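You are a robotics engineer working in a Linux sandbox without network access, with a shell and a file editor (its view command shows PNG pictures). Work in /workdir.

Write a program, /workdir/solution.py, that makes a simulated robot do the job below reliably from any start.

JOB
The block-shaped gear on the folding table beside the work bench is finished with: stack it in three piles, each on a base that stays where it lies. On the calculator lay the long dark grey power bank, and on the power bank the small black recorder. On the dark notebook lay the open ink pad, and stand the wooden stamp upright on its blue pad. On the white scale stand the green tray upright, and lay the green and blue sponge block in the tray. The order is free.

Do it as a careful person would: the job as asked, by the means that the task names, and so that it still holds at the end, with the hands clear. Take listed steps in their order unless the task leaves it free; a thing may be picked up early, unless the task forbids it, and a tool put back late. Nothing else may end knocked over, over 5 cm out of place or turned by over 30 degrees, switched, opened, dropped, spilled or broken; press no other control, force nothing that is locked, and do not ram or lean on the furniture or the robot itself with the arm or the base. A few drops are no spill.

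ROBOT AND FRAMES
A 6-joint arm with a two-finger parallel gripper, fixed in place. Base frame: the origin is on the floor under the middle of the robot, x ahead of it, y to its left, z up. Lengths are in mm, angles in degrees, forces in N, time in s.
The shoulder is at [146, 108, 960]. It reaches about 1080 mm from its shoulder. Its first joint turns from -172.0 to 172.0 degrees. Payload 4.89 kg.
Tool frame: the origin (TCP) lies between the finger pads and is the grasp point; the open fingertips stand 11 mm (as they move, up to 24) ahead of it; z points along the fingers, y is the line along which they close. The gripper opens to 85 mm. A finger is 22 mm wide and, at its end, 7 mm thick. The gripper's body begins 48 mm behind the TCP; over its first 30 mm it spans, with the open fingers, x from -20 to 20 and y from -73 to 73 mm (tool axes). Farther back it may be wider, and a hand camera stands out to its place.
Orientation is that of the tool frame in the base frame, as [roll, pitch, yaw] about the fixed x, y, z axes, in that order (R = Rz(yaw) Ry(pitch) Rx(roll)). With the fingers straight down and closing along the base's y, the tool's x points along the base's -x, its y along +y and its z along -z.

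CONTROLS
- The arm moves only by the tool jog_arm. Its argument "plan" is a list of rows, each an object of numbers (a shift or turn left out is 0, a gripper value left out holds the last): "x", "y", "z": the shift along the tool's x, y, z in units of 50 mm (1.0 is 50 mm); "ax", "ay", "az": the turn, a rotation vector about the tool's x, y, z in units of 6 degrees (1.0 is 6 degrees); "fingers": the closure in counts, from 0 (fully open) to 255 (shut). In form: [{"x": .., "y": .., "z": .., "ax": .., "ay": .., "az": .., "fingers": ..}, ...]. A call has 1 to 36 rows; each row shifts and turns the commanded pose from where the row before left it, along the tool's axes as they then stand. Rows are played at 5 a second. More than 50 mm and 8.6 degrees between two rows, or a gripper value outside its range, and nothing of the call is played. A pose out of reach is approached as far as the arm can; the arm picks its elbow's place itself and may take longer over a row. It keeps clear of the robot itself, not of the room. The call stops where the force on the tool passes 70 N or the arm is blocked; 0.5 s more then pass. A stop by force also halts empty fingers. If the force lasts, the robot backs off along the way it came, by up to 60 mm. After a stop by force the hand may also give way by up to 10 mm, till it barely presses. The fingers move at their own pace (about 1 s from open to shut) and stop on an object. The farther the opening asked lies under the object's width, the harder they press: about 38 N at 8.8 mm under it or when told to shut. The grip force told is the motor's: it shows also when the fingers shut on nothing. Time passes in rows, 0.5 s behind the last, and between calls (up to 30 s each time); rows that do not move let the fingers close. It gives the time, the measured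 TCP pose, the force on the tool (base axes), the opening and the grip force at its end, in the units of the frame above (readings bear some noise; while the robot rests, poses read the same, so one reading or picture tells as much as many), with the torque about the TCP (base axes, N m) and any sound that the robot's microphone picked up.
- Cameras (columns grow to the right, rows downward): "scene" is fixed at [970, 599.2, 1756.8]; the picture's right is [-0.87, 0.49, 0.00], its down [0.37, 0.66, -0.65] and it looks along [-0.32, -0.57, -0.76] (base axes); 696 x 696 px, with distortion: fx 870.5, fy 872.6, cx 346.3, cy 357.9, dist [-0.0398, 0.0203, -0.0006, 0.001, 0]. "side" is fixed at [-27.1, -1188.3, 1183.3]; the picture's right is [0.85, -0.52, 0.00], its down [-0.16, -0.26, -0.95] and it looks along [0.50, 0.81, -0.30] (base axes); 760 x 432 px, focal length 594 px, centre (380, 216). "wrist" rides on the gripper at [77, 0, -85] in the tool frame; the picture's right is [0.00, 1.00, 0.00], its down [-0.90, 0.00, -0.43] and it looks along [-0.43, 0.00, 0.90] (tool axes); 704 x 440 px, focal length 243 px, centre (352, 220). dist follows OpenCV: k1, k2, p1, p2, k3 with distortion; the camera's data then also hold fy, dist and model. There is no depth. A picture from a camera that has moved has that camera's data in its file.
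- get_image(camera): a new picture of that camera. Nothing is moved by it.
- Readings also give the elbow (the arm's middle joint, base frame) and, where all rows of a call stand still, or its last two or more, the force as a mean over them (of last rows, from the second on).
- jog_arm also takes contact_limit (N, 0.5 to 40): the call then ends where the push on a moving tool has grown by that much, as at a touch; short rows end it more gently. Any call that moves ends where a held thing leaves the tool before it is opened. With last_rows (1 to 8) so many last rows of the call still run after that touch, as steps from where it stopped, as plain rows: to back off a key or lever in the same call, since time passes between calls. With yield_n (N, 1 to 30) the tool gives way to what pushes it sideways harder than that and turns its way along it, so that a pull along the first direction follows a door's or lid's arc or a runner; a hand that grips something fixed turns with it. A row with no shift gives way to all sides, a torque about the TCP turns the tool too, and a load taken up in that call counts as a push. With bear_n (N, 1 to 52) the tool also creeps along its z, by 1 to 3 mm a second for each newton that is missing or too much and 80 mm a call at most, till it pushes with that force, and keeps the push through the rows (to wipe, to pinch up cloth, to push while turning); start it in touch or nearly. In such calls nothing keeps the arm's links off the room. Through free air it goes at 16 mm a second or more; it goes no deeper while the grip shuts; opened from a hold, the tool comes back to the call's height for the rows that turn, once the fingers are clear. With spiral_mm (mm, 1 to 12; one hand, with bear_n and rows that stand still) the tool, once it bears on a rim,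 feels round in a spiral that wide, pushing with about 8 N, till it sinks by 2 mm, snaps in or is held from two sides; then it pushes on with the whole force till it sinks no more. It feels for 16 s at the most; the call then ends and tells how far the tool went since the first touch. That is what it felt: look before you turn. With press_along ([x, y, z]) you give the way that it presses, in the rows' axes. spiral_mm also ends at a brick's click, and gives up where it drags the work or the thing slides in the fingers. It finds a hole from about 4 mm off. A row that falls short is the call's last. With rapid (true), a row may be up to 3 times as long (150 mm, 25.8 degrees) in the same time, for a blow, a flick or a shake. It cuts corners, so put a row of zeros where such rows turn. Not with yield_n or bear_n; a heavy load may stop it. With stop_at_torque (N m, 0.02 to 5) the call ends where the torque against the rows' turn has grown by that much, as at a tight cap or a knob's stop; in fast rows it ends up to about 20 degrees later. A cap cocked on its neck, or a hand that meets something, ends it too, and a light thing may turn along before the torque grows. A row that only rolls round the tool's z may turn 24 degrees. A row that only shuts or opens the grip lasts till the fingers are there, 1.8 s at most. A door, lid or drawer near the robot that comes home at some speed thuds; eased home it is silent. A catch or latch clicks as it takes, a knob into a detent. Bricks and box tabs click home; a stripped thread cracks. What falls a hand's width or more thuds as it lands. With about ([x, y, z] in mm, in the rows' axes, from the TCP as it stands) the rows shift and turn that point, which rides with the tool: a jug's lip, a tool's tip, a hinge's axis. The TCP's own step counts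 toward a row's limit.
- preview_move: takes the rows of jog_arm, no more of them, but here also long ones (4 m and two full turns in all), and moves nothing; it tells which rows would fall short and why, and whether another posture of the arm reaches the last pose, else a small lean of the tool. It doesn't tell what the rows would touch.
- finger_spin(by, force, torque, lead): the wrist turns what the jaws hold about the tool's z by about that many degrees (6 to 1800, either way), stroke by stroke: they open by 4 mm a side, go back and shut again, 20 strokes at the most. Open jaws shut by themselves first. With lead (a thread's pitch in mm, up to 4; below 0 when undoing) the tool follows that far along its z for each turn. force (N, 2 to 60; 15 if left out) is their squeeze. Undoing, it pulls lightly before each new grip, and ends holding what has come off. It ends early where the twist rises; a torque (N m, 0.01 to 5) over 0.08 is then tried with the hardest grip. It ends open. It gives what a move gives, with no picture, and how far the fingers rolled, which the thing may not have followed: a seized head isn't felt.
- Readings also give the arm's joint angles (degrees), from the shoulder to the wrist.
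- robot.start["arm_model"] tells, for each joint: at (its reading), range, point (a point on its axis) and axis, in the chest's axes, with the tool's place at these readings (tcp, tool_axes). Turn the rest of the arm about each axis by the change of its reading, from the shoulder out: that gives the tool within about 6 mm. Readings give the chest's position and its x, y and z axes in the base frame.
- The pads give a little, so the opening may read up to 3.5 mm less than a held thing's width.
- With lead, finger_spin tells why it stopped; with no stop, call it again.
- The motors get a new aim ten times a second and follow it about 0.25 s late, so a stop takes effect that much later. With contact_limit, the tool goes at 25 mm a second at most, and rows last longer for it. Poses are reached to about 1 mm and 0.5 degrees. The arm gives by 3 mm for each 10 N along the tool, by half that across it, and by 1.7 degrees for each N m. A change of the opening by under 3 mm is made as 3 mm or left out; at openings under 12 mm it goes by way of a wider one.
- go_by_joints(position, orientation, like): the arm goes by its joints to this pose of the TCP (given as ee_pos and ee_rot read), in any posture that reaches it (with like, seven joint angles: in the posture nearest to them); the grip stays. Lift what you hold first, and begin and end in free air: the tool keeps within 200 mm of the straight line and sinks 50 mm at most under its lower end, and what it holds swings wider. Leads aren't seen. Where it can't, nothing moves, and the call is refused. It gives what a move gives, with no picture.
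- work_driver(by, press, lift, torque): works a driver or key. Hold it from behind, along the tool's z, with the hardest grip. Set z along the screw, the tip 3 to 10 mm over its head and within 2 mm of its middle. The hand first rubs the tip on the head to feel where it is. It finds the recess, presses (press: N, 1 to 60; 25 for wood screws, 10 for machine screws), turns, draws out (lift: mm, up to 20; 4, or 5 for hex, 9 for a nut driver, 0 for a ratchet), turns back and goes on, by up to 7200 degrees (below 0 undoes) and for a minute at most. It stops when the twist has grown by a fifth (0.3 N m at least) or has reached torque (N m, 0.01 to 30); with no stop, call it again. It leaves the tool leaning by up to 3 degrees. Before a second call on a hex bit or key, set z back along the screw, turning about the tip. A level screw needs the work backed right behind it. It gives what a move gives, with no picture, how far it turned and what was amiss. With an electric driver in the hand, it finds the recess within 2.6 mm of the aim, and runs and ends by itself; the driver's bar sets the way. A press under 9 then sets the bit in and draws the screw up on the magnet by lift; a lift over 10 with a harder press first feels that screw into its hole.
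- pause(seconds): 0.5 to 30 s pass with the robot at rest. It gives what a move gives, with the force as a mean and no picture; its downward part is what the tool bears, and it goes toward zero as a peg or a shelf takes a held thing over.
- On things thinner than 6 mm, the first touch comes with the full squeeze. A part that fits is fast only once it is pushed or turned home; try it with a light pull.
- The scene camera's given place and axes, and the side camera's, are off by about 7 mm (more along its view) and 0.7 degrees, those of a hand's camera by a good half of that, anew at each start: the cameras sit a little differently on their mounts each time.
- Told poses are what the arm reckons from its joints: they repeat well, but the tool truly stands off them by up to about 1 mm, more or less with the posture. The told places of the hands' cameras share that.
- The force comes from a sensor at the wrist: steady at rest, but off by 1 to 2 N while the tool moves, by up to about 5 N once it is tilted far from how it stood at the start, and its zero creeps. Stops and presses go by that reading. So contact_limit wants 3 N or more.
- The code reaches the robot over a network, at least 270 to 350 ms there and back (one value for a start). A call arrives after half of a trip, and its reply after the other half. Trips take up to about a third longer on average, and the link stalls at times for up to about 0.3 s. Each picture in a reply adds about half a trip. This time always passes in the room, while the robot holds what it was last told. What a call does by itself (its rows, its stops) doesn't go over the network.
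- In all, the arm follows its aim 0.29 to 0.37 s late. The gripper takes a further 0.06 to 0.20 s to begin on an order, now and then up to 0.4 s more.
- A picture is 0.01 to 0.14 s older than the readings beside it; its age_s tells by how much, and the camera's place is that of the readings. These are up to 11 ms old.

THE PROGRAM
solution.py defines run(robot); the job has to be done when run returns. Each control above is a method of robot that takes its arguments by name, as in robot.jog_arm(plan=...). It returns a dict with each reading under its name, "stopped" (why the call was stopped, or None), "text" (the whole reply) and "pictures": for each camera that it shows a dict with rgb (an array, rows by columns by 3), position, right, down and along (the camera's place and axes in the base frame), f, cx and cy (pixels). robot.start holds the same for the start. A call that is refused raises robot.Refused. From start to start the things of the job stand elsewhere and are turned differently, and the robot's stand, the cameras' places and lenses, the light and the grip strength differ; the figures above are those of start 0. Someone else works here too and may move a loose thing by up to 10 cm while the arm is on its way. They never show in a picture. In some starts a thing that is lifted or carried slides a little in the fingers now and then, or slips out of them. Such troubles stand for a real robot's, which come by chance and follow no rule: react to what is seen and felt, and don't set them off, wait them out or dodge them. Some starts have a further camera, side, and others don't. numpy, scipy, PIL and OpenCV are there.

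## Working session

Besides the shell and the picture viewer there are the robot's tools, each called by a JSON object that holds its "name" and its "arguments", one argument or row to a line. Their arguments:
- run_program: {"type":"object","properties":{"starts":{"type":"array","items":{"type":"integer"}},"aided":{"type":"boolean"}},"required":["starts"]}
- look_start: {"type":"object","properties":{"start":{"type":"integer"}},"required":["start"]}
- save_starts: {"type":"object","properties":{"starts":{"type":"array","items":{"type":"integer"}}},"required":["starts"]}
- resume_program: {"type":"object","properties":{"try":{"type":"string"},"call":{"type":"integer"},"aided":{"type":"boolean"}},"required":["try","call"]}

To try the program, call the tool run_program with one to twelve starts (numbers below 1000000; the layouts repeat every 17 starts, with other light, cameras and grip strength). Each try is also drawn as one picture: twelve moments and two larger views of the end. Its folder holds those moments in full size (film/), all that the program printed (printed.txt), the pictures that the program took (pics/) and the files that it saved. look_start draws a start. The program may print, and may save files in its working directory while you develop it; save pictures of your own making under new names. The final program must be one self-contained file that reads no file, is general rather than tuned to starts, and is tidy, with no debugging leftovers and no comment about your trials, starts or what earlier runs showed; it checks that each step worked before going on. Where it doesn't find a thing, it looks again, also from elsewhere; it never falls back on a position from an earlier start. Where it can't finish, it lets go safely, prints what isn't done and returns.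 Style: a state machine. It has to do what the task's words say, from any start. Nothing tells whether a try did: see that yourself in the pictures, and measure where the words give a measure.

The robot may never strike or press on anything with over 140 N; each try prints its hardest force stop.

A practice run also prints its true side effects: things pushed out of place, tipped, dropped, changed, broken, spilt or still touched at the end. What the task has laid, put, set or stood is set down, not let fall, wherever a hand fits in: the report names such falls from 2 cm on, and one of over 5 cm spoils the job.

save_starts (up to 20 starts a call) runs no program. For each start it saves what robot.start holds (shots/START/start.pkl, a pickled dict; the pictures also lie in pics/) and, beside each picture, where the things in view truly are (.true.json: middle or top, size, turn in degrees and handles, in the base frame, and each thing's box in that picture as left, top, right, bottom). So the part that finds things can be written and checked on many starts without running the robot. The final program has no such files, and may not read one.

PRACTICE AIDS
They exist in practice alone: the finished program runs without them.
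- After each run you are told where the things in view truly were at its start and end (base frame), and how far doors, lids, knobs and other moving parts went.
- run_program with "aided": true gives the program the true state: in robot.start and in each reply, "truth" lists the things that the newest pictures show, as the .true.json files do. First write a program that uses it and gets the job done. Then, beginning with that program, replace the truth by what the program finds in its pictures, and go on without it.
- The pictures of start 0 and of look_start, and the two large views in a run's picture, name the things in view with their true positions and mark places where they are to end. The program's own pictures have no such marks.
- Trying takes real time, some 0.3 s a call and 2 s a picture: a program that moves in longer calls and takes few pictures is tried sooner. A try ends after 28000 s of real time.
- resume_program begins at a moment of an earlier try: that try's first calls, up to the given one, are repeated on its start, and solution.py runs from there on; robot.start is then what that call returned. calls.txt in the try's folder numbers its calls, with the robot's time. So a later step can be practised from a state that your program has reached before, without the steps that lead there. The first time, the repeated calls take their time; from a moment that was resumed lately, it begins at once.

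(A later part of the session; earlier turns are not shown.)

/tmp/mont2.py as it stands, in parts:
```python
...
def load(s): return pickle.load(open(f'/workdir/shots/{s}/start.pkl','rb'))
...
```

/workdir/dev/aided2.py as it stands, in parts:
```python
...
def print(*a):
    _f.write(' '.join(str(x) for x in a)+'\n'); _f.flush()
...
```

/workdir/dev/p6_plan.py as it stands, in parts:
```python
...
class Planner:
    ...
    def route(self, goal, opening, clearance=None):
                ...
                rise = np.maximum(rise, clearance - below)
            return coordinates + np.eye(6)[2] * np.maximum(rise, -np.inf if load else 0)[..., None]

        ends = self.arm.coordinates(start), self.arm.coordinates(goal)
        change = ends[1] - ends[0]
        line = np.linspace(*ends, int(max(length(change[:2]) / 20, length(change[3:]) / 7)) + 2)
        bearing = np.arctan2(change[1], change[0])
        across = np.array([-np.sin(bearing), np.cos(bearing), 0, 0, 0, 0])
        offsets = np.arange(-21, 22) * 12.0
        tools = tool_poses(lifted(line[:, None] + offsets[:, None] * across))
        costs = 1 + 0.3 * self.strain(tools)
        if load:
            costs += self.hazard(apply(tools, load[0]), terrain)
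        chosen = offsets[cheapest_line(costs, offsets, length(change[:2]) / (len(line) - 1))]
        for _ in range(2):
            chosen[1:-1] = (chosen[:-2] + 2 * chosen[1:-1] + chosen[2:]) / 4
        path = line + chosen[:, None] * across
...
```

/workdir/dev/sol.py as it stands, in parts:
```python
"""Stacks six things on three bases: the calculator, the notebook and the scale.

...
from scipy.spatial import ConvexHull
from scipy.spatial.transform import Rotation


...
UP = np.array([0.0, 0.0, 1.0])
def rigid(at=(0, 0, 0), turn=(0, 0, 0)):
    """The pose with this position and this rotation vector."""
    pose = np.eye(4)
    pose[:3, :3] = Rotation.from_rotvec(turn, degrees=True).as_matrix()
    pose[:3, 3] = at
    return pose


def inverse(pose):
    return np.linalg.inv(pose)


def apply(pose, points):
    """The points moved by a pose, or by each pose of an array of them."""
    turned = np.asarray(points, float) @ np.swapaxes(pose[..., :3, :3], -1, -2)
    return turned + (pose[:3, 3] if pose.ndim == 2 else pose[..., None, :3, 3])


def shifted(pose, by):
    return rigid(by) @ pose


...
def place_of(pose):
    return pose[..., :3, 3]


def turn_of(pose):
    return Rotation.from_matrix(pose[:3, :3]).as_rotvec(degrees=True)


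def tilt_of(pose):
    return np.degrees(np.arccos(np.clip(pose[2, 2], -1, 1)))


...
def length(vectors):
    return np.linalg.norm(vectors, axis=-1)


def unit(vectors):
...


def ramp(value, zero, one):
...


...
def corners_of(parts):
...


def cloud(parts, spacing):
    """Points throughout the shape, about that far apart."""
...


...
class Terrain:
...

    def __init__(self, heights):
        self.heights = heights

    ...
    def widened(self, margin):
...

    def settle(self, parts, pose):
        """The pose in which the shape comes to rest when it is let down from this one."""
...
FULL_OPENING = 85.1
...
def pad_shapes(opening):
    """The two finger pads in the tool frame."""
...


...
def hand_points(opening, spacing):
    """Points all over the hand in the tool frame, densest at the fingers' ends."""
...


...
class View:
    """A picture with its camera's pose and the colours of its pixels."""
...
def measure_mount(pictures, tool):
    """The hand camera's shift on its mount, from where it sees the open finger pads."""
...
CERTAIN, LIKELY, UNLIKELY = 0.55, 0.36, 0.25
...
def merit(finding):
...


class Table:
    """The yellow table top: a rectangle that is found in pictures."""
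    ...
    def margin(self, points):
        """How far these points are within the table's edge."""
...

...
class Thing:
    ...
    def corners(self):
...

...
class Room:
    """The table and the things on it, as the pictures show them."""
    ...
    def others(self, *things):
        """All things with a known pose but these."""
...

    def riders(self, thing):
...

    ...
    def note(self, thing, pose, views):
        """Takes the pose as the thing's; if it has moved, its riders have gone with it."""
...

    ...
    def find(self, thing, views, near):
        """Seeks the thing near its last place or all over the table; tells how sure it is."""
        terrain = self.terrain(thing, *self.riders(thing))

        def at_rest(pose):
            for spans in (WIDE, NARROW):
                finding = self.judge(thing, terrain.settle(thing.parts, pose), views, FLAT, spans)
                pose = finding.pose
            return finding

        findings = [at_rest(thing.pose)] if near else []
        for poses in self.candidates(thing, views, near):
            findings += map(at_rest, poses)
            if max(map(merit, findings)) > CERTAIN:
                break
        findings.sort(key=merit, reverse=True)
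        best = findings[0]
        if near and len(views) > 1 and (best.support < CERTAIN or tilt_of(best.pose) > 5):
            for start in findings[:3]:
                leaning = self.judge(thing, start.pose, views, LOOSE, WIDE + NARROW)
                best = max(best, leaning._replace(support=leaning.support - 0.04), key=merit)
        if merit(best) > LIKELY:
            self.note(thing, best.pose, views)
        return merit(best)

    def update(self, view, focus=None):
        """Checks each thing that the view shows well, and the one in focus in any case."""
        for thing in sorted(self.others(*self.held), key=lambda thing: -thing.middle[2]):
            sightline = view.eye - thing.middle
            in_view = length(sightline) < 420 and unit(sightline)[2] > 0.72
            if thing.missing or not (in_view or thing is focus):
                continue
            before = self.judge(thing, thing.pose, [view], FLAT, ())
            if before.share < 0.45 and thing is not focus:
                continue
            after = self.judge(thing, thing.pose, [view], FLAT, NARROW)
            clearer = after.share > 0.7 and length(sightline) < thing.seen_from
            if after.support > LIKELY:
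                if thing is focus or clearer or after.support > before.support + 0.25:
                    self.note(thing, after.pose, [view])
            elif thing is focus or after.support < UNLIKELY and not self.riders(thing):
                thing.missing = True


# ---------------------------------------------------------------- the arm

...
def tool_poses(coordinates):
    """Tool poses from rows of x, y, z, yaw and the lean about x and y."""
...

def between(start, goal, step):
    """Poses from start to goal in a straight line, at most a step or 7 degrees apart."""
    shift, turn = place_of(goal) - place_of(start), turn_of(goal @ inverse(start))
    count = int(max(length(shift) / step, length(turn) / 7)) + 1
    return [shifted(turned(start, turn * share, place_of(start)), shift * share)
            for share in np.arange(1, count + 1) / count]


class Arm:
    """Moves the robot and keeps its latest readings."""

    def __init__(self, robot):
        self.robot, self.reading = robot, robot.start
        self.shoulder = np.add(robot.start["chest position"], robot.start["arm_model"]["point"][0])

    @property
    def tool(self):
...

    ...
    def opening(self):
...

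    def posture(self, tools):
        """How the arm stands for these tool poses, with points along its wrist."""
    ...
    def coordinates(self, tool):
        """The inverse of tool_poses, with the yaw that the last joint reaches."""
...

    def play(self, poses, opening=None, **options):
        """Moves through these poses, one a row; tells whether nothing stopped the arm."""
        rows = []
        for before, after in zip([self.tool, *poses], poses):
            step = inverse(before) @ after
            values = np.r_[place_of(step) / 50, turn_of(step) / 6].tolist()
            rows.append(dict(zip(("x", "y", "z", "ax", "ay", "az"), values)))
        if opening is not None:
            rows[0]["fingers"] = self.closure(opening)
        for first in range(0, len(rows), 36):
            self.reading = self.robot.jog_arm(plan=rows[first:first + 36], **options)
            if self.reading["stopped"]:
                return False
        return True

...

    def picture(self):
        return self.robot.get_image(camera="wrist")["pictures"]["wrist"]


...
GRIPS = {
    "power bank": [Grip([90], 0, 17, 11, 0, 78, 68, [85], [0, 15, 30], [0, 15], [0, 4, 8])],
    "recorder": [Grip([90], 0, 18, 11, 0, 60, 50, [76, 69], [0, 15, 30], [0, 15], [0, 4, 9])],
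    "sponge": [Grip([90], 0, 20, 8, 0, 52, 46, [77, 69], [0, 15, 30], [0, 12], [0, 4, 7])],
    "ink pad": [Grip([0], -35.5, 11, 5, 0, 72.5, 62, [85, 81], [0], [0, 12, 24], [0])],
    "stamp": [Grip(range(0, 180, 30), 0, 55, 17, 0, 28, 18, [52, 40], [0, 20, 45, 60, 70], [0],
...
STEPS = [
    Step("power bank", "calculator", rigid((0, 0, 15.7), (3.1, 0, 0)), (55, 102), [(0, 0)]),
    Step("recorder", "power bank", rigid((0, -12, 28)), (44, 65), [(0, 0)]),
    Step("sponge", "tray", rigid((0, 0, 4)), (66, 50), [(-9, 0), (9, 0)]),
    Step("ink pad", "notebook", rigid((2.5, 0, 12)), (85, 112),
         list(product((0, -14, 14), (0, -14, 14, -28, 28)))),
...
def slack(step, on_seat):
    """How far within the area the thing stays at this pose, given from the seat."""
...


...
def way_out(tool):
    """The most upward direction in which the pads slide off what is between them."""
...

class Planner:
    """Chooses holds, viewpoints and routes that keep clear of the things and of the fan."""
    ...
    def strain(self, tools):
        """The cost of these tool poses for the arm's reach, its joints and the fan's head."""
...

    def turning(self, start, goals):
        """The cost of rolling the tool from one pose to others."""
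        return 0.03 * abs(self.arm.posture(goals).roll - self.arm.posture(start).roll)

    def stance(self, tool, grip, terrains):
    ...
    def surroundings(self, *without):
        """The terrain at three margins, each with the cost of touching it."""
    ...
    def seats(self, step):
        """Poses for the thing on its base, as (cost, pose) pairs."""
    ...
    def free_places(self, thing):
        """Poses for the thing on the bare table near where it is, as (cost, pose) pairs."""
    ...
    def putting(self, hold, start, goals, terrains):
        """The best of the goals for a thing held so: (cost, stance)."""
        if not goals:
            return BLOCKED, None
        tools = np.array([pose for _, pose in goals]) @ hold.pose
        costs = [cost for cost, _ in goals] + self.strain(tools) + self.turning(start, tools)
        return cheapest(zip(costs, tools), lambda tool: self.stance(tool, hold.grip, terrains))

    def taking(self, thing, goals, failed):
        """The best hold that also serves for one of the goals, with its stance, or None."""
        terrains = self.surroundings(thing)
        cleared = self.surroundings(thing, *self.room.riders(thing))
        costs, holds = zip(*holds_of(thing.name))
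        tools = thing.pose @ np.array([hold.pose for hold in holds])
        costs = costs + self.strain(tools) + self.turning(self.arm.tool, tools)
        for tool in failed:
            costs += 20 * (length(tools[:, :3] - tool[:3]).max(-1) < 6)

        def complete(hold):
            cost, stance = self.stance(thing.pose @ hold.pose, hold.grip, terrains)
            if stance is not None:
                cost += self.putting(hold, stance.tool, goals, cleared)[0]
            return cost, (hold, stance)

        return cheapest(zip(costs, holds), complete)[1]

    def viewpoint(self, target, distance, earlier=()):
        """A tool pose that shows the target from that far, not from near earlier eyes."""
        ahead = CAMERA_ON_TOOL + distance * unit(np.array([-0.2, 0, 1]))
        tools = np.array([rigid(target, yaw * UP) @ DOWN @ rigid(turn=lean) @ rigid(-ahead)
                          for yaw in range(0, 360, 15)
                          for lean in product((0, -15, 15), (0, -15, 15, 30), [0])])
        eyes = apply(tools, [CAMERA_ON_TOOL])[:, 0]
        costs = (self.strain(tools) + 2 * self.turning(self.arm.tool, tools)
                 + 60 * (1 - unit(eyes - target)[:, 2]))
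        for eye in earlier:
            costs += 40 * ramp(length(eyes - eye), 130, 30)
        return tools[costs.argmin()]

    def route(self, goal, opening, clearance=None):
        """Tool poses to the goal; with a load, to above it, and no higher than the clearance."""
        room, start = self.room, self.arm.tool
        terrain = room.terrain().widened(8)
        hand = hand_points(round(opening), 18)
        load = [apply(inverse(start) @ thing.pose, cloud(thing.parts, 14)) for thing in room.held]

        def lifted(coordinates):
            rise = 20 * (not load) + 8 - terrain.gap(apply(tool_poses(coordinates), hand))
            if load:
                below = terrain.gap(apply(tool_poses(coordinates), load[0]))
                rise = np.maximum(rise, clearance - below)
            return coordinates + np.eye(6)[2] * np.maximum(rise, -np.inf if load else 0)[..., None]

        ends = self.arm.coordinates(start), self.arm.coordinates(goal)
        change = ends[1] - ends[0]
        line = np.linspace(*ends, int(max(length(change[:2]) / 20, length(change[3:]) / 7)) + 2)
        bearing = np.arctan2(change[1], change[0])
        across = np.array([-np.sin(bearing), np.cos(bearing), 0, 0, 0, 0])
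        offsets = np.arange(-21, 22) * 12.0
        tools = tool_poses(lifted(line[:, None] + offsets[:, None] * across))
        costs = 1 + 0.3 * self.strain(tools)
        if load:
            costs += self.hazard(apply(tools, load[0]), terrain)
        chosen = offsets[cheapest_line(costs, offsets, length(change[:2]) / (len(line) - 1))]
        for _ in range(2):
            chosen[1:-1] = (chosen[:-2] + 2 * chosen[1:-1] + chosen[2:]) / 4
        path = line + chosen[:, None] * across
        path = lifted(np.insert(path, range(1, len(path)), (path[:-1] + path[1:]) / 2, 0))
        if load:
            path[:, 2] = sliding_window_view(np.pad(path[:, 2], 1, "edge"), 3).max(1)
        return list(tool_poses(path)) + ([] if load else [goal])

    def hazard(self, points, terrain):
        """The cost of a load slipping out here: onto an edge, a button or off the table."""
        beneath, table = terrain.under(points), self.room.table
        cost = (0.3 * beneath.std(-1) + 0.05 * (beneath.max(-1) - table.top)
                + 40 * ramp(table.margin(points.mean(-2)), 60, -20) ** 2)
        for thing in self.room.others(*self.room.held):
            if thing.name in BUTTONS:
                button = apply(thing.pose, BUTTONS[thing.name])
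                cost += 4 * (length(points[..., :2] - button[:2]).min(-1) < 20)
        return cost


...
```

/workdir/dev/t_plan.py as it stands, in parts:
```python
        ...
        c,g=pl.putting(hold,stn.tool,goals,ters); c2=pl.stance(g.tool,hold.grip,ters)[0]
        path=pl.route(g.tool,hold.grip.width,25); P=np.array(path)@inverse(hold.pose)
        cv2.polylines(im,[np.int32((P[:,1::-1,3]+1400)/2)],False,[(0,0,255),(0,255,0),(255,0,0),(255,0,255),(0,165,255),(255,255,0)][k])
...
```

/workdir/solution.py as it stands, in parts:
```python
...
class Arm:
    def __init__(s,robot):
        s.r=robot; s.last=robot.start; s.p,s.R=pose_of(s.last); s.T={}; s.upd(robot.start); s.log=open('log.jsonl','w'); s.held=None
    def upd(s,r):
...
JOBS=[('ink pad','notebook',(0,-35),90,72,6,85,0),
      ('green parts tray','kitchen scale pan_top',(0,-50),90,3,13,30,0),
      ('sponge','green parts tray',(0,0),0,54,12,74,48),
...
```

```bash
cd /workdir && grep -n "LOST\|JOB\|INHAND\|TILTED" runs/005_start3/out.txt | cut -c1-200 | head -70; python -c "
import pickle
d=pickle.load(open('shots/0/start.pkl','rb'))
print([k for k in d]); print(d['text'][:1500])"
```

```text
7:JOB ink pad 0
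14:  INHAND lifted ink pad [ -1. -36.  16.] tilt 0 w 72.4
17:  INHAND mid ink pad [ -17. -125.   67.] tilt 13 w 2.0
18:LOST t: 40.2
30:  INHAND lost ink pad [ -17. -125.   67.] tilt 13 w 2.0
35:JOB ink pad 1
38:TILTED {'name': 'ink pad', 'centre': [589.0, -234.0, 738.0], 'size': [110.0, 144.0, 16.0], 'yaw': 146.0, 'tilt': 13, 'foot_top_z': [714.0, 761.0]}
40:JOB green parts tray 0
47:  INHAND lifted green parts tray [ 0. 50. 29.] tilt 0 w 2.8
49:LOST t: 68.5
61:  INHAND lost green parts tray [ -3.  26. 104.] tilt 0 w 0.0
66:JOB green parts tray 1
73:  INHAND lifted green parts tray [ -0. -50.  28.] tilt 0 w 2.8
76:  INHAND mid green parts tray [ -1. -50.  28.] tilt 0 w 2.8
78:  INHAND over green parts tray [ -0. -50.  29.] tilt 0 w 2.8
81:  INHAND set green parts tray [ -1. -50.  28.] tilt 0 w 2.8
87:JOB sponge 0
94:  INHAND lifted sponge [-0.  0. 22.] tilt None w 49.6
97:  INHAND mid sponge [-1.  0. 21.] tilt None w 49.6
99:  INHAND over sponge [-0.  0. 21.] tilt None w 49.6
102:  INHAND set sponge [-1. -0. 19.] tilt None w 50.0
108:JOB power bank 0
115:  INHAND lifted power bank [-1.  0.  6.] tilt 0 w 78.0
118:  INHAND mid power bank [-1.  0.  5.] tilt 0 w 78.0
120:  INHAND over power bank [-0.  0.  5.] tilt 0 w 78.0
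123:  INHAND set power bank [-0.  0.  6.] tilt 5 w 78.0
129:JOB small recorder 0
135:JOB small recorder 1
143:JOB small recorder 2
150:JOB small recorder 3
157:JOB rubber stamp 0
165:  INHAND lifted rubber stamp [-0. -0. -6.] tilt 0 w 52.0
168:  INHAND mid rubber stamp [-1. -0. -6.] tilt 0 w 52.0
170:  INHAND over rubber stamp [-0.  0. -6.] tilt 0 w 52.0
173:  INHAND set rubber stamp [-0.  0. -6.] tilt 0 w 52.0
['stopped', 'text', 't', 'ee_pos', 'ee_rot', 'ft_force', 'wrist_torque', 'width', 'grasp_force', 'joint angles', 'elbow', 'chest position', 'chest axes', 'pictures', 'arm_model']
t: 0.0
ee_pos: [435.0, -129.5, 995.4]
ee_rot: [180.0, 0.0, 180.0]
ft_force: [0.0, 0.0, 0.0]
wrist_torque: [0.0, 0.0, 0.0]
width: 85.1
grasp_force: 0.0
joint angles: [-38.8, -12.8, 0.0, 123.3, 110.5, 90.0, -38.8]
elbow: [-9.1, 63.9, 1374.1]
chest position: [-0.0, 0.2, 959.9]
chest axes: [[1.0, -0.0002, 0.0], [0.0002, 1.0, 0.0], [0.0, 0.0, 1.0]]
```

```bash
cd /workdir && python - <<'E'
import re
def sub(p,a,b):
    s=open(p).read(); assert s.count(a)==1,(p,a,s.count(a)); open(p,'w').write(s.replace(a,b))
sub('dev/p1_geometry.py',"import Rotation\n","import Rotation, Slerp\n")
s=open('dev/p5_arm.py').read()
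a=s.index('def between'); b=s.index('class Arm')
s=s[:a]+'''def paced(poses, step):
    """Evenly spaced poses along a line of them, at most a step or 7 degrees apart."""
    places, turns = place_of(poses), Rotation.from_matrix(poses[:, :3, :3])
    angles = np.degrees((turns[1:] * turns[:-1].inv()).magnitude())
    spans = np.maximum(length(np.diff(places, axis=0)) / step, angles / 7) + 1e-6
    times = np.r_[0, np.cumsum(spans)]
    ticks = np.linspace(0, times[-1], int(times[-1]) + 2)[1:]
    return [rigid([np.interp(tick, times, values) for values in places.T], turn)
            for tick, turn in zip(ticks, Slerp(times, turns)(ticks).as_rotvec(degrees=True))]


'''+s[b:]
a=s.index('    def play'); b=s.index('    def picture')
s=s[:a]+'''    def move(self, *poses, step, **options):
        """Moves through these poses, a step a row; tells whether nothing stopped the arm."""
        poses, rows = paced(np.array([self.tool, *poses]), step), []
        for before, after in zip([self.tool, *poses], poses):
            change = inverse(before) @ after
            values = np.r_[place_of(change) / 50, turn_of(change) / 6].tolist()
            rows.append(dict(zip(("x", "y", "z", "ax", "ay", "az"), values)))
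        for first in range(0, len(rows), 36):
            self.reading = self.robot.jog_arm(plan=rows[first:first + 36], **options)
            if self.reading["stopped"]:
                return False
        return True

    def set_opening(self, opening):
        if abs(opening - self.opening) > 0.8:
            closure = round(255 * (1 - opening / FULL_OPENING))
            self.reading = self.robot.jog_arm(plan=[{"fingers": closure}])

    def holds(self, squeeze):
        """Whether something keeps the fingers from closing to that opening."""
        return (self.reading["grasp_force"] > 1.5 and self.opening > squeeze + 1
                and "left the tool" not in (self.reading["stopped"] or ""))

'''+s[b:]
open('dev/p5_arm.py','w').write(s)

p='dev/p6_plan.py'
sub(p,'''    def turning(self, start, goals):
        """The cost of rolling the tool from one pose to others."""
        return 0.03 * abs(self.arm.posture(goals).roll - self.arm.posture(start).roll)
''','''    def effort(self, start, goals):
        """The cost of rolling the tool from one pose to others and of coming down to them."""
        roll = abs(self.arm.posture(goals).roll - self.arm.posture(start).roll)
        return 0.03 * roll + np.maximum(self.strain(goals), self.strain(shifted(goals, 70 * UP)))
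''')
sub(p,"+ self.strain(tools) + self.turning(start, tools)","+ self.effort(start, tools)")
sub(p,"costs + self.strain(tools) + self.turning(self.arm.tool, tools)","costs + self.effort(self.arm.tool, tools)")
sub(p,'''        costs = (self.strain(tools) + 2 * self.turning(self.arm.tool, tools)
                 + 60 * (1 - unit(eyes - target)[:, 2]))
''','''        costs = self.effort(self.arm.tool, tools) + 60 * (1 - unit(eyes - target)[:, 2])
''')
s=open(p).read()
a=s.index('    def route'); b=s.index('        bearing =')
s=s[:a]+'''    def stations(self, height):
        """Tool poses along the table's near edge, from which all of it is seen."""
        table = self.room.table
        short, long = np.argsort(table.half)
        inward = table.pose[:3, short] * np.sign(table.pose[:3, short] @ place_of(table.pose))
        middle = place_of(table.pose) + (120 - table.half[short]) * inward + height * UP
        yaw = np.degrees(np.arctan2(inward[1], inward[0]))
        tools = tool_poses([[*middle + along * table.pose[:3, long], yaw, 0, 0]
                            for along in np.linspace(-1, 1, 4) * (table.half[long] - 180)])
        return list(tools[self.strain(tools) < 30])

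    def raised(self, coordinates, terrain):
        """The coordinates at a safe height: high for the empty hand, low for a load."""
        tools, top = tool_poses(coordinates), self.room.table.top
        hand = apply(tools, hand_points(round(self.arm.opening), 18))
        tips = hand[..., 2].min(-1)
        if self.room.held:
            load = apply(tools, self.load())
            bottom, gap = load[..., 2].min(-1), terrain.gap(load)
            clear_if_dropped = np.maximum(load[..., 2].max(-1) - tips + 4, 20) - gap
            rise = np.max([8 - terrain.gap(hand), 13 - gap,
                           np.minimum(clear_if_dropped, top + 44 - bottom)], 0)
        else:
            rise = np.max([25 - terrain.gap(hand), top + 95 - tips, 0 * tips], 0)
        return coordinates + np.eye(6)[2] * rise[..., None]

    def load(self):
        """Points throughout the held thing, in the tool frame."""
        thing = self.room.held[0]
        return apply(inverse(self.arm.tool) @ thing.pose, cloud(thing.parts, 14))

    def route(self, goal):
        """Tool poses at a safe height, from above where the tool is to above the goal."""
        terrain = self.room.terrain().widened(8)
        ends = self.arm.coordinates(self.arm.tool), self.arm.coordinates(goal)
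        change = ends[1] - ends[0]
        line = np.linspace(*ends, int(max(length(change[:2]) / 20, length(change[3:]) / 7)) + 2)
'''+s[b:]
open(p,'w').write(s)
sub(p,"tool_poses(lifted(line[:, None] + offsets[:, None] * across))","tool_poses(self.raised(line[:, None] + offsets[:, None] * across, terrain))")
sub(p,'''        if load:
            costs += self.hazard(apply(tools, load[0]), terrain)''','''        if self.room.held:
            costs += self.hazard(apply(tools, self.load()), terrain)''')
sub(p,'''        path = lifted(np.insert(path, range(1, len(path)), (path[:-1] + path[1:]) / 2, 0))
        if load:
            path[:, 2] = sliding_window_view(np.pad(path[:, 2], 1, "edge"), 3).max(1)
        return list(tool_poses(path)) + ([] if load else [goal])
''','''        path = np.insert(path, range(1, len(path)), (path[:-1] + path[1:]) / 2, 0)
        path = self.raised(path, terrain)
        path[:, 2] = sliding_window_view(np.pad(path[:, 2], 1, "edge"), 3).max(1)
        return list(tool_poses(path))
''')
sub(p,'''        """The cost of a load slipping out here: onto an edge, a button or off the table."""''','''        """The cost of a load slipping out here: far, onto an edge, a button or the floor."""''')
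sub(p,'''        cost = (0.3 * beneath.std(-1) + 0.05 * (beneath.max(-1) - table.top)
                + 40 * ramp(table.margin(points.mean(-2)), 60, -20) ** 2)''','''        cost = (0.3 * beneath.std(-1) + 12 * ramp(points[..., 2].min(-1) - table.top, 44, 70)
                + 40 * ramp(table.margin(points.mean(-2)), 55, -15) ** 2)''')
sub('dev/p4_world.py','''        if merit(best) > LIKELY:
            self.note(thing, best.pose, views)
''','''        thing.missing = True
        if merit(best) > LIKELY:
            self.note(thing, best.pose, views)
''')
E
cat > dev/p7_machine.py <<'E'
# ---------------------------------------------------------------- the state machine

TABLE_TOP = 700.0
SURVEY_HEIGHTS = (300, 220, 260)
CLOSE_LOOK = 330
TRAVEL_STEP, CARRY_STEP, LIFT_STEP, REACH_STEP, TOUCH_STEP = 45, 24, 10, 3.5, 1.8
MAX_ATTEMPTS, MAX_SEARCHES, MAX_STATES = 10, 3, 600


class State(Enum):
    SURVEY = auto()
    CHOOSE = auto()
    LOCATE = auto()
    APPROACH = auto()
    REACH = auto()
    GRIP = auto()
    CARRY = auto()
    SET_DOWN = auto()
    RELEASE = auto()
    INSPECT = auto()
    FINISHED = auto()


class Job:
    """Each state is a method of the same name that returns the next state."""

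    def __init__(self, robot):
        self.arm, pictures = Arm(robot), robot.start["pictures"]
        self.start_views = [View(pictures["scene"]), View(pictures["wrist"], tool=self.arm.tool)]
        self.room = Room(Table(self.start_views, TABLE_TOP))
        self.room.find(self.room.things["fan"], self.start_views, near=False)
        self.planner = Planner(self.arm, self.room)
        self.mount, self.surveys, self.inspected = None, 0, False
        self.attempts, self.searches = Counter(), Counter()
        self.thing = self.step = self.hold = self.stance = None
        self.failed, self.in_hand = [], []

    # ------------------------------------------------------------ helpers

    def move(self, *poses, step, **options):
        """Moves the arm, and with it what it holds."""
        arrived = self.arm.move(*poses, step=step, **options)
        for thing, in_hand in zip(self.room.held, self.in_hand):
            thing.pose = self.arm.tool @ in_hand
        return arrived

    def travel(self, goal):
        """Takes the empty hand up, over the things and down to the goal."""
        path = self.planner.route(goal)
        if path[0][2, 3] > self.arm.tool[2, 3] + 10:
            self.move(path[0], step=CARRY_STEP)
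        return self.move(*path, step=TRAVEL_STEP)

    def look(self, focus=None):
        view = View(self.arm.picture(), self.mount, self.arm.tool, self.arm.opening)
        self.room.update(view, focus)
        return view

    def clear_of_thing(self, tool):
        """This pose drawn back till the fingertips are above the thing."""
        tips = apply(tool, corners_of(pad_shapes(self.stance.opening)))[:, 2].min()
        rise = max(self.thing.corners[:, 2].max() + 15 - tips, 0)
        return shifted(tool, way_out(tool) * rise / way_out(tool)[2])

    def holding(self):
        return self.arm.holds(self.hold.grip.squeeze)

    def goals(self):
        """Where the thing may go: onto its base or, without a step, onto the bare table."""
        return self.planner.seats(self.step) if self.step else self.planner.free_places(self.thing)

    def things_of(self, step):
        return self.room.things[step.thing], self.room.things[step.base]

    def is_done(self, step):
        thing, base = self.things_of(step)
        if thing.missing or base.missing:
            return False
        on_seat = inverse(base.pose @ step.seat) @ thing.pose
        return slack(step, on_seat) > 0 and tilt_of(on_seat) < 8 and abs(on_seat[2, 3]) < 7

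    def begin(self, step):
        """Takes on the step, or first the clearing away of what lies in its way."""
        thing, base = self.things_of(step)
        earlier = STEPS[:STEPS.index(step)]
        along = [other.thing for other in earlier if other.base == step.thing]
        in_way = [rider for rider in self.room.riders(thing) + self.room.riders(base)
                  if rider is not thing and rider.name in GRIPS and rider.name not in along]
        self.thing, self.step = thing, step
        if in_way:
            self.thing, self.step = max(in_way, key=lambda rider: rider.middle[2]), None
        self.attempts[step.thing] += 1
        self.inspected = False

    # ------------------------------------------------------------ states

    def survey(self):
        """Looks at the whole table from along its near edge and seeks all that is missing."""
        height, tools, pictures = SURVEY_HEIGHTS[self.surveys % len(SURVEY_HEIGHTS)], [], []
        self.surveys += 1
        self.arm.set_opening(FULL_OPENING)
        for _ in range(7):
            ahead = [station for station in self.planner.stations(height)
                     if all(length(place_of(station - tool)) > 130 for tool in tools)]
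            if not ahead:
                break
            self.travel(min(ahead, key=lambda station: station[1, 3]))
            tools.append(self.arm.tool)
            pictures.append(self.arm.picture())
            mount = measure_mount(pictures, tools[0]) if self.surveys == 1 else self.mount
            views = [View(picture, mount, tool) for picture, tool in zip(pictures, tools)]
            self.mount = mount
            if self.surveys == 1:
                self.room.table = Table(self.start_views + views, TABLE_TOP)
        if self.surveys == 1:
            self.room.table = Table(views, TABLE_TOP)
        for thing in self.room.things.values():
            if thing.missing or self.surveys == 1:
                self.room.find(thing, views, near=False)
        return State.CHOOSE

    def choose(self):
        """Picks the first step that isn't done, once all before it has been seen to be."""
        for thing in self.room.things.values():
            if thing.missing and self.searches[thing.name] < MAX_SEARCHES:
                self.thing = thing
                return State.LOCATE
        undone = []
        for step in STEPS:
            thing, base = self.things_of(step)
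            if not (thing.missing or base.missing):
                for sought in (base, thing):
                    if sought.seen_from > CLOSE_LOOK:
                        self.thing = sought
                        return State.LOCATE
                if self.is_done(step):
                    continue
                ready = step.base not in undone and tilt_of(base.pose) < 8
                if ready and self.attempts[step.thing] < MAX_ATTEMPTS:
                    self.begin(step)
                    return State.APPROACH
            undone.append(step.thing)
        return State.FINISHED if self.inspected else State.INSPECT

    def locate(self):
        """Looks at a thing from near by, and from more sides if it isn't where it was."""
        thing, views = self.thing, []
        for distance in (240, 270, 220) if thing.pose is not None else ():
            eyes = [view.eye for view in views]
            self.travel(self.planner.viewpoint(thing.middle, distance, eyes))
            self.arm.set_opening(FULL_OPENING)
            views.append(self.look(thing))
            if len(views) == 1 and not thing.missing:
                break
            if self.room.find(thing, views, near=True) > CERTAIN and len(views) > 1:
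                break
        if thing.missing:
            self.searches[thing.name] += 1
            return State.SURVEY
        return State.CHOOSE

    def approach(self):
        """Brings the open fingers above the thing and aims them by a picture from there."""
        for looks in range(4):
            plan = self.planner.taking(self.thing, self.goals(), self.failed)
            if plan is None and self.step:
                self.step = None
                plan = self.planner.taking(self.thing, self.goals(), self.failed)
            if plan is None:
                self.thing.missing = True
                break
            self.hold, self.stance = plan
            above = self.clear_of_thing(self.stance.tool)
            miss = inverse(self.arm.tool) @ above
            if looks and length(place_of(miss)) < 18 and length(turn_of(miss)) < 18:
                self.arm.set_opening(self.stance.opening)
                return State.REACH if self.move(above, step=LIFT_STEP) else State.CHOOSE
            if not (self.travel(above) and self.move(above, step=CARRY_STEP / 2, contact_limit=8)):
                self.thing.missing = True
                break
            self.look(self.thing)
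            if self.thing.missing:
                break
        return State.CHOOSE

    def reach(self):
        """Lowers the fingers round the thing and makes sure that it is still there."""
        self.move(self.stance.tool, step=REACH_STEP, contact_limit=6)
        if length(place_of(self.arm.tool - self.stance.tool)) > 4.5:
            self.failed.append(self.stance.tool)
            return State.RELEASE
        self.look(self.thing)
        miss = inverse(self.arm.tool) @ self.thing.pose @ self.hold.pose
        if self.thing.missing or length(place_of(miss)) > 7:
            return State.RELEASE
        return State.GRIP

    def grip(self):
        """Closes the fingers and checks by their opening what they hold."""
        grip, thing = self.hold.grip, self.thing
        self.arm.set_opening(grip.squeeze)
        if not self.holding() or abs(self.arm.opening - grip.width) > 5.5:
            self.failed.append(self.stance.tool)
            return State.RELEASE
        self.room.held = [thing] + self.room.riders(thing)
        self.in_hand = [inverse(thing.pose @ self.hold.pose) @ held.pose for held in self.room.held]
        self.failed = []
        return State.CARRY

    def carry(self):
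        """Carries the thing low to above its goal, with a look at the base on the way."""
        for leg in range(5):
            terrains = self.planner.surroundings()
            _, stance = self.planner.putting(self.hold, self.arm.tool, self.goals(), terrains)
            if stance is None or self.step and self.things_of(self.step)[1].missing:
                if self.step is None:
                    break
                self.step = None
                continue
            self.stance = stance
            miss = inverse(self.arm.tool) @ stance.tool
            if leg and length(place_of(self.arm.tool - stance.tool)[:2]) < 2.5:
                if length(turn_of(miss)) < 3:
                    break
            path = self.planner.route(stance.tool)
            if leg == 0:
                self.move(path[0], step=LIFT_STEP)
            if self.holding():
                self.move(*(path[:-12] if len(path) > 24 else path), step=CARRY_STEP)
            if not self.holding():
                return State.RELEASE
            self.look()
        return State.SET_DOWN

    def set_down(self):
        """Lowers the thing till it is felt to stand."""
        depth = self.thing.corners[:, 2].min() - self.room.table.top + 5
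        self.move(shifted(self.arm.tool, -depth * UP), step=TOUCH_STEP, contact_limit=4)
        return State.RELEASE

    def release(self):
        """Opens the fingers and draws them away; what they held has to be seen again."""
        in_doubt = not (self.room.held and self.holding())
        things, self.room.held = self.room.held or [self.thing], []
        self.arm.set_opening(self.stance.opening)
        for number, thing in enumerate(things):
            thing.pose = self.room.terrain(*things[number:]).settle(thing.parts, thing.pose)
            thing.seen_from, thing.missing = np.inf, in_doubt
        self.move(self.clear_of_thing(self.arm.tool), step=LIFT_STEP)
        return State.CHOOSE

    def inspect(self):
        """Has everything that was stacked looked at once more."""
        for step in STEPS:
            self.room.things[step.thing].seen_from = np.inf
        self.inspected = True
        return State.CHOOSE

    def finish(self):
        """Lets go of anything still held and takes the hand well clear."""
        if self.room.held:
            self.set_down()
            self.release()
        for station in self.planner.stations(SURVEY_HEIGHTS[0])[-2:-1]:
            self.travel(station)


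def run(robot):
    job, state = Job(robot), State.SURVEY
    try:
        for _ in range(MAX_STATES):
            state = getattr(job, state.name.lower())()
            if state is State.FINISHED:
                break
    except robot.Refused as refusal:
        print("A move was refused:", refusal)
    job.finish()
    undone = [step for step in STEPS if not job.is_done(step)]
    for step in undone:
        print(f"Not done: the {step.thing} is not in its place on the {step.base}.")
    if not undone:
        print("All three piles are stacked.")
E
cat > dev/hooks.py <<'E'


# ---------------------------------------------------------------- practice logging
import time as _time, json as _json, pickle as _pickle, traceback as _tb
_f=open('out.txt','w'); _T={}; _J=[]; _N=[0,0]; _log=open('log.jsonl','w')
_NAMES={'calculator':'calculator','notebook':'notebook','power bank':'power bank','recorder':'small recorder','ink pad':'ink pad','stamp':'rubber stamp','tray':'green parts tray','sponge':'sponge','scale':'kitchen scale pan_top'}
def _p(*a): _f.write(' '.join(str(x) for x in a)+'\n'); _f.flush()
def _r(v,n=1): return np.round(np.asarray(v,float),n).tolist()
def _err(th):
    t=_T.get(_NAMES.get(th.name))
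    if th.pose is None: return 'nopose'
    s=f'at {_r(th.pose[:3,3],0)} tilt {tilt_of(th.pose):.0f}'
    if t is None: return s
    c=corners_of(th.parts); c=apply(th.pose,(c.min(0)+c.max(0))/2)
    if th.name=='scale': return s+f" err {_r(apply(th.pose,(0,18,18))-t['top'])}"
    if th.name=='notebook': c=apply(th.pose,(0,0,6))
    y=np.degrees(np.arctan2(th.pose[1,0],th.pose[0,0]))-t.get('yaw',np.nan)
    return s+f" err {_r(c-t['centre'])} yaw {(y+90)%180-90:.1f} truetilt {t.get('tilt')}"
class _Robot:
    def __init__(s,r): s.r=r; s.start=r.start; s.Refused=r.Refused; s.last=r.start
    def jog_arm(s,plan,**k):
        r=s.last=s.r.jog_arm(plan=plan,**k); _N[0]+=1
        _p(f"    #{_N[0]} jog {len(plan)}",k or '',plan[0].get('fingers',''),r['ee_pos'],r['ee_rot'],'F',r['ft_force'],'w',r['width'],r['grasp_force'],'t',r['t'],r['stopped'] or '',r.get('sound','')); return r
    def get_image(s,camera):
        r=s.r.get_image(camera=camera); _N[0]+=1; _N[1]+=1
        for t in r.get('truth',[]):
            k=t['name']+('_top' if 'top' in t else '')
            if k in _T and 'centre' in t and k in _NAMES.values() and length(np.subtract(t['centre'],_T[k]['centre']))>4 and k not in [_NAMES[h.name] for h in _J[0].room.held]: _p('    CHANGE',k,_T[k]['centre'],'->',t['centre'],t.get('tilt'))
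            _T[k]=t
        _p(f"    #{_N[0]} picture {_N[1]}")
        j=_J[0]
        for h in j.room.held: _p('      held',h.name,_err(h))
        _log.write(_json.dumps(dict(tag='x',cam=camera,truth=r.get('truth',[]),pos=s.last['ee_pos'],rot=s.last['ee_rot'],width=s.last['width'],t=s.last['t'],call=_N[0],held=[h.name for h in j.room.held],mount=None if j.mount is None else j.mount.tolist(),table=[j.room.table.pose.tolist(),j.room.table.half.tolist()],belief={n:[t.pose.tolist(),bool(t.missing),min(t.seen_from,9999)] for n,t in j.room.things.items() if t.pose is not None}))+'\n'); _log.flush()
        return r
def _wrap(cls,name,after,before=None):
    old=getattr(cls,name)
    def new(*a,**k):
        if before: before(*a,**k)
        r=old(*a,**k); after(r,*a,**k); return r
    setattr(cls,name,new)
_S={}
_wrap(Room,'judge',lambda r,s,th,*a:_S.setdefault(th.name,[]).append(f'{r.support:.2f}/{r.share:.2f}'))
def _upd(r,s,view,focus=None):
    for n,v in _S.items():
        t=s.things[n]
        if len(v)>1 or t is focus: _p('      ','*' if t is focus else ' ',n,*v,'MISSING' if t.missing else '',_err(t),f'from {t.seen_from:.0f}')
_wrap(Room,'update',_upd,lambda *a,**k:_S.clear())
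_wrap(Room,'find',lambda r,s,th,views,near:_p('       find',th.name,near,len(views),f'{r:.2f}','MISSING' if th.missing else '',_err(th)))
_wrap(Planner,'taking',lambda r,s,th,*a:_p('       taking',th.name,r and (_r(r[0].pose[:3,3]),_r(s.arm.coordinates(r[1].tool)),r[1].opening)))
for _s in State:
    if _s is not State.FINISHED: _wrap(Job,_s.name.lower(),lambda *a:0,lambda j,_s=_s:_p(_s.name,j.thing and j.thing.name,j.step and j.step.base,f'cpu {_time.process_time():.0f}') if _s is not State.CHOOSE else 0)
_wrap(Job,'__init__',lambda r,j,*a:_J.append(j))
_run=run
def run(robot):
    try: _run(_Robot(robot))
    except Exception: _p(_tb.format_exc()); raise
    j=_J[0]; _p('END',dict(j.attempts),dict(j.searches),_N,f'cpu {_time.process_time():.0f}'); print('END',dict(j.attempts),dict(j.searches),_N)
    for st in STEPS:
        a,b=j.things_of(st)
        if a.pose is not None and b.pose is not None: o=inverse(b.pose@st.seat)@a.pose; _p('  ',st.thing,j.is_done(st),f'slack {slack(st,o):.1f} tilt {tilt_of(o):.1f} dz {o[2,3]:.1f}',_err(a))
E
cat > dev/build.sh <<'E'
#!/bin/bash
# build.sh [dev|final] [extra hook files]
cd /workdir; cat dev/p[0-9]_*.py > dev/sol.py
if [ "$1" = dev ]; then shift; cat dev/sol.py dev/hooks.py "$@" > solution.py; fi
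if [ "$1" = final ]; then cp dev/sol.py solution.py; fi
awk 'length>100{print "long line " FNR}' dev/sol.py
E
python - <<'E'
p='/workdir/dev/t_plan.py'; s=open(p).read()
s=s.replace("path=pl.route(g.tool,hold.grip.width,25)","arm.reading['width']=hold.grip.width; path=pl.route(g.tool)")
open(p,'w').write(s)
E
bash dev/build.sh dev; python dev/t_plan.py 0 2 4 5 10 16 1 3 6 7 8 9 11 12 13 14 15
```

```text
0 power c0/0 t0 r526 g39/35 z47 | recor c0/0 t0 r531 g29/29 z57 | spong c0/4 t0 r598 g20/17 z48 | ink p c0/0 t0 r740 g29/31 z61 | stamp c0/0 t0 r743 g38/44 z44 | tray c4/0 t18 r513 g54/43 z57 2.5
2 power c0/0 t0 r577 g39/35 z48 | recor c0/0 t0 r581 g29/29 z56 | spong c0/4 t0 r644 g20/17 z48 | ink p c0/0 t0 r750 g25/27 z86 | stamp c0/0 t0 r752 g34/40 z44 | tray c4/0 t18 r560 g54/43 z57 1.9
4 power c0/0 t0 r492 g68/69 z47 | recor c0/0 t0 r495 g71/70 z58 | spong c0/4 t0 r598 g20/17 z48 | ink p c0/0 t0 r704 g20/22 z89 | stamp c0/0 t0 r707 g30/36 z44 | tray c4/0 t18 r513 g54/8 z44 1.9
5 power c0/0 t0 r526 g39/35 z48 | recor c0/0 t0 r527 g39/39 z58 | spong c0/4 t0 r598 g20/17 z48 | ink p c0/0 t0 r718 g31/33 z89 | stamp c0/0 t0 r721 g41/47 z44 | tray c4/0 t18 r513 g54/43 z57 1.9
10 power c0/0 t0 r496 g65/62 z47 | recor c0/0 t0 r500 g60/60 z59 | spong c0/4 t0 r598 g20/17 z48 | ink p c0/0 t0 r754 g31/33 z86 | stamp c0/0 t0 r757 g40/46 z44 | tray c37/0 t10 r529 g102/-6 z83 1.9
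16 power c0/0 t0 r577 g39/35 z47 | recor c0/0 t0 r577 g39/39 z58 | spong c0/4 t0 r644 g20/17 z48 | ink p c0/0 t0 r750 g25/27 z89 | stamp c0/0 t0 r752 g34/40 z44 | tray c4/0 t18 r560 g54/43 z57 1.9
1 power c0/0 t0 r570 g39/35 z47 | recor c0/0 t0 r574 g29/29 z56 | spong c0/4 t0 r625 g20/17 z48 | ink p c0/0 t0 r763 g28/31 z61 | stamp c0/0 t0 r766 g38/44 z44 | tray c4/0 t18 r580 g54/43 z57 1.9
3 power c0/0 t0 r537 g39/35 z47 | recor c0/0 t0 r543 g29/29 z56 | spong c0/4 t0 r622 g20/17 z48 | ink p c0/0 t0 r733 g38/40 z47 | stamp c0/0 t0 r737 g48/53 z44 | tray c4/0 t18 r495 g54/43 z57 1.9
6 power c0/0 t0 r577 g39/35 z47 | recor c0/0 t0 r581 g29/29 z56 | spong c0/4 t0 r644 g20/17 z48 | ink p c0/0 t0 r750 g25/27 z61 | stamp c0/0 t0 r752 g34/40 z44 | tray c4/0 t18 r560 g54/43 z57 1.9
7 power c0/0 t0 r577 g39/35 z47 | recor c0/0 t0 r581 g29/29 z56 | spong c0/4 t0 r644 g20/17 z48 | ink p c0/0 t0 r758 g24/25 z61 | stamp c0/0 t0 r761 g33/39 z44 | tray c4/0 t18 r560 g54/43 z57 1.8
8 power c0/0 t0 r587 g39/35 z47 | recor c0/0 t0 r593 g29/29 z56 | spong c0/4 t0 r667 g20/17 z48 | ink p c0/0 t0 r778 g85/86 z38 | stamp c0/0 t0 r781 g93/98 z44 | tray c4/0 t18 r544 g54/43 z57 1.9
9 power c0/0 t0 r538 g39/35 z47 | recor c0/0 t0 r544 g29/29 z56 | spong c0/4 t0 r622 g20/17 z48 | ink p c0/0 t0 r734 g38/40 z61 | stamp c0/0 t0 r737 g48/53 z44 | tray c4/0 t18 r495 g54/43 z57 1.9
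11 power c0/0 t0 r621 g39/35 z47 | recor c0/0 t0 r624 g29/29 z56 | spong c0/4 t0 r673 g20/17 z48 | ink p c0/0 t0 r779 g33/35 z61 | stamp c0/0 t0 r781 g42/48 z44 | tray c4/0 t18 r626 g54/43 z57 2.0
12 power c0/0 t0 r577 g39/35 z47 | recor c0/0 t0 r581 g29/29 z57 | spong c0/4 t0 r645 g20/17 z48 | ink p c0/0 t0 r750 g25/27 z61 | stamp c0/0 t0 r752 g34/40 z44 | tray c4/0 t18 r560 g54/43 z57 1.9
13 power c0/0 t0 r621 g39/35 z48 | recor c0/0 t0 r622 g39/39 z58 | spong c0/4 t0 r673 g20/17 z48 | ink p c0/0 t0 r779 g33/35 z61 | stamp c0/0 t0 r781 g42/48 z44 | tray c4/0 t18 r627 g54/43 z57 1.9
14 power c0/0 t0 r587 g39/35 z47 | recor c0/0 t0 r593 g29/29 z56 | spong c0/4 t0 r667 g20/17 z48 | ink p c0/0 t0 r746 g35/37 z59 | stamp c0/0 t0 r748 g45/50 z44 | tray c4/0 t18 r544 g54/43 z57 1.8
15 power c0/0 t0 r570 g39/35 z47 | recor c0/0 t0 r574 g29/29 z56 | spong c12/4 t0 r625 g20/17 z48 | ink p c0/0 t0 r772 g13/15 z61 | stamp c0/0 t0 r775 g23/29 z44 | tray c4/0 t18 r580 g54/43 z57 1.9
```

```bash
cd /workdir && sed -i 's/offsets = np.arange(-21, 22) \* 12.0/offsets = np.arange(-32, 33) * 12.0/' dev/p6_plan.py && bash dev/build.sh dev && python dev/t_plan.py 0 2 4 5 10 16 | cut -d'|' -f4,6
```

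```text
 ink p c0/0 t0 r740 g29/31 z58 | tray c4/0 t18 r513 g54/43 z57 2.3
 ink p c0/0 t0 r750 g25/27 z61 | tray c4/0 t18 r560 g54/43 z57 2.0
 ink p c0/0 t0 r704 g20/22 z51 | tray c4/0 t18 r513 g54/8 z44 2.1
 ink p c0/0 t0 r718 g31/33 z38 | tray c4/0 t18 r513 g54/43 z57 2.1
 ink p c0/0 t0 r754 g31/33 z39 | tray c37/0 t10 r529 g102/-6 z83 2.0
 ink p c0/0 t0 r750 g25/27 z89 | tray c4/0 t18 r560 g54/43 z57 2.1
```

{"name": "run_program", "arguments": {
  "starts": [0],
  "aided": true
}}

```text
start 0: the program ran to its end; ended at 277 s after 140 calls; force stops 0; side effects: none; picture: runs/006_start0/film.png
truly, at the start (base frame, mm): power bank middle [540.0, -10.0, 714.0], turned 0.0 degrees; calculator middle [690.0, -100.0, 710.0], turned 0.0 degrees; small recorder middle [549.0, -155.0, 715.0], turned 0.0 degrees; ink pad middle [585.0, -530.0, 708.0], turned 66.0 degrees; notebook middle [900.0, 100.0, 706.0], turned -90.0 degrees; rubber stamp middle [546.0, 172.0, 734.0], turned -17.0 degrees; ink pad top [618.0, -545.0, 714.0], turned 66.0 degrees; green parts tray middle [700.0, -300.0, 717.0], turned -90.0 degrees; kitchen scale pan top [700.0, 138.0, 718.0], turned 0.0 degrees; sponge middle [570.0, -368.0, 716.0]; pass tray top [700.0, -300.0, 704.0], turned -90.0 degrees; power bank key middle [565.0, 49.0, 728.0], slid to -0.0 (shut 0.0, open 2.0)
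truly, at the end (base frame, mm): power bank middle [690.0, -104.0, 730.0], turned 0.0 degrees; calculator middle [690.0, -100.0, 710.0], turned 0.0 degrees; small recorder middle [690.0, -116.0, 758.0], turned 0.0 degrees; ink pad middle [891.0, 96.0, 721.0], turned -90.0 degrees; notebook middle [900.0, 100.0, 706.0], turned -90.0 degrees; rubber stamp middle [856.0, 97.0, 761.0], turned -53.0 degrees; ink pad top [855.0, 97.0, 727.0], turned -90.0 degrees; green parts tray middle [697.0, 135.0, 735.0], turned -90.0 degrees; kitchen scale pan top [700.0, 138.0, 718.0], turned 0.0 degrees; sponge middle [696.0, 127.0, 738.0]; pass tray top [697.0, 135.0, 722.0], turned -90.0 degrees; power bank key middle [715.0, -46.0, 747.0], slid to -0.0 (shut 0.0, open 2.0); desk fan vanes middle [897.0, -257.0, 965.0], turned to -0.2 degrees (shut 0.0, open 180.0); desk fan middle [889.0, -216.0, 899.0], turned 10.0 degrees; kitchen scale tare button middle [755.0, 34.0, 719.0], slid to -0.0 (shut 0.0, open 2.0); desk fan speed dial middle [902.0, -285.0, 747.0], turned to 0.0 degrees (shut 0.0, open 120.0)
truly, parts that move: power bank key slides from 0 (shut) to 2 (open) mm: -0 at the start, -0 to -0 on the way, -0 at the end; desk fan vanes turns from 0 (shut) to 180 (open) degrees: -0 at the start, -0.5 to -0 on the way, -0.2 at the end; desk fan speed dial turns from 0 (shut) to 120 (open) degrees: 0 at the start, 0 to 0 on the way, 0 at the end; kitchen scale tare button slides from 0 (shut) to 2 (open) mm: -0 at the start, -0 to -0 on the way, -0 at the end
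All three piles are stacked.
END {'power bank': 1, 'recorder': 1, 'sponge': 1, 'ink pad': 1, 'stamp': 1, 'tray': 1} {} [140, 41]
```

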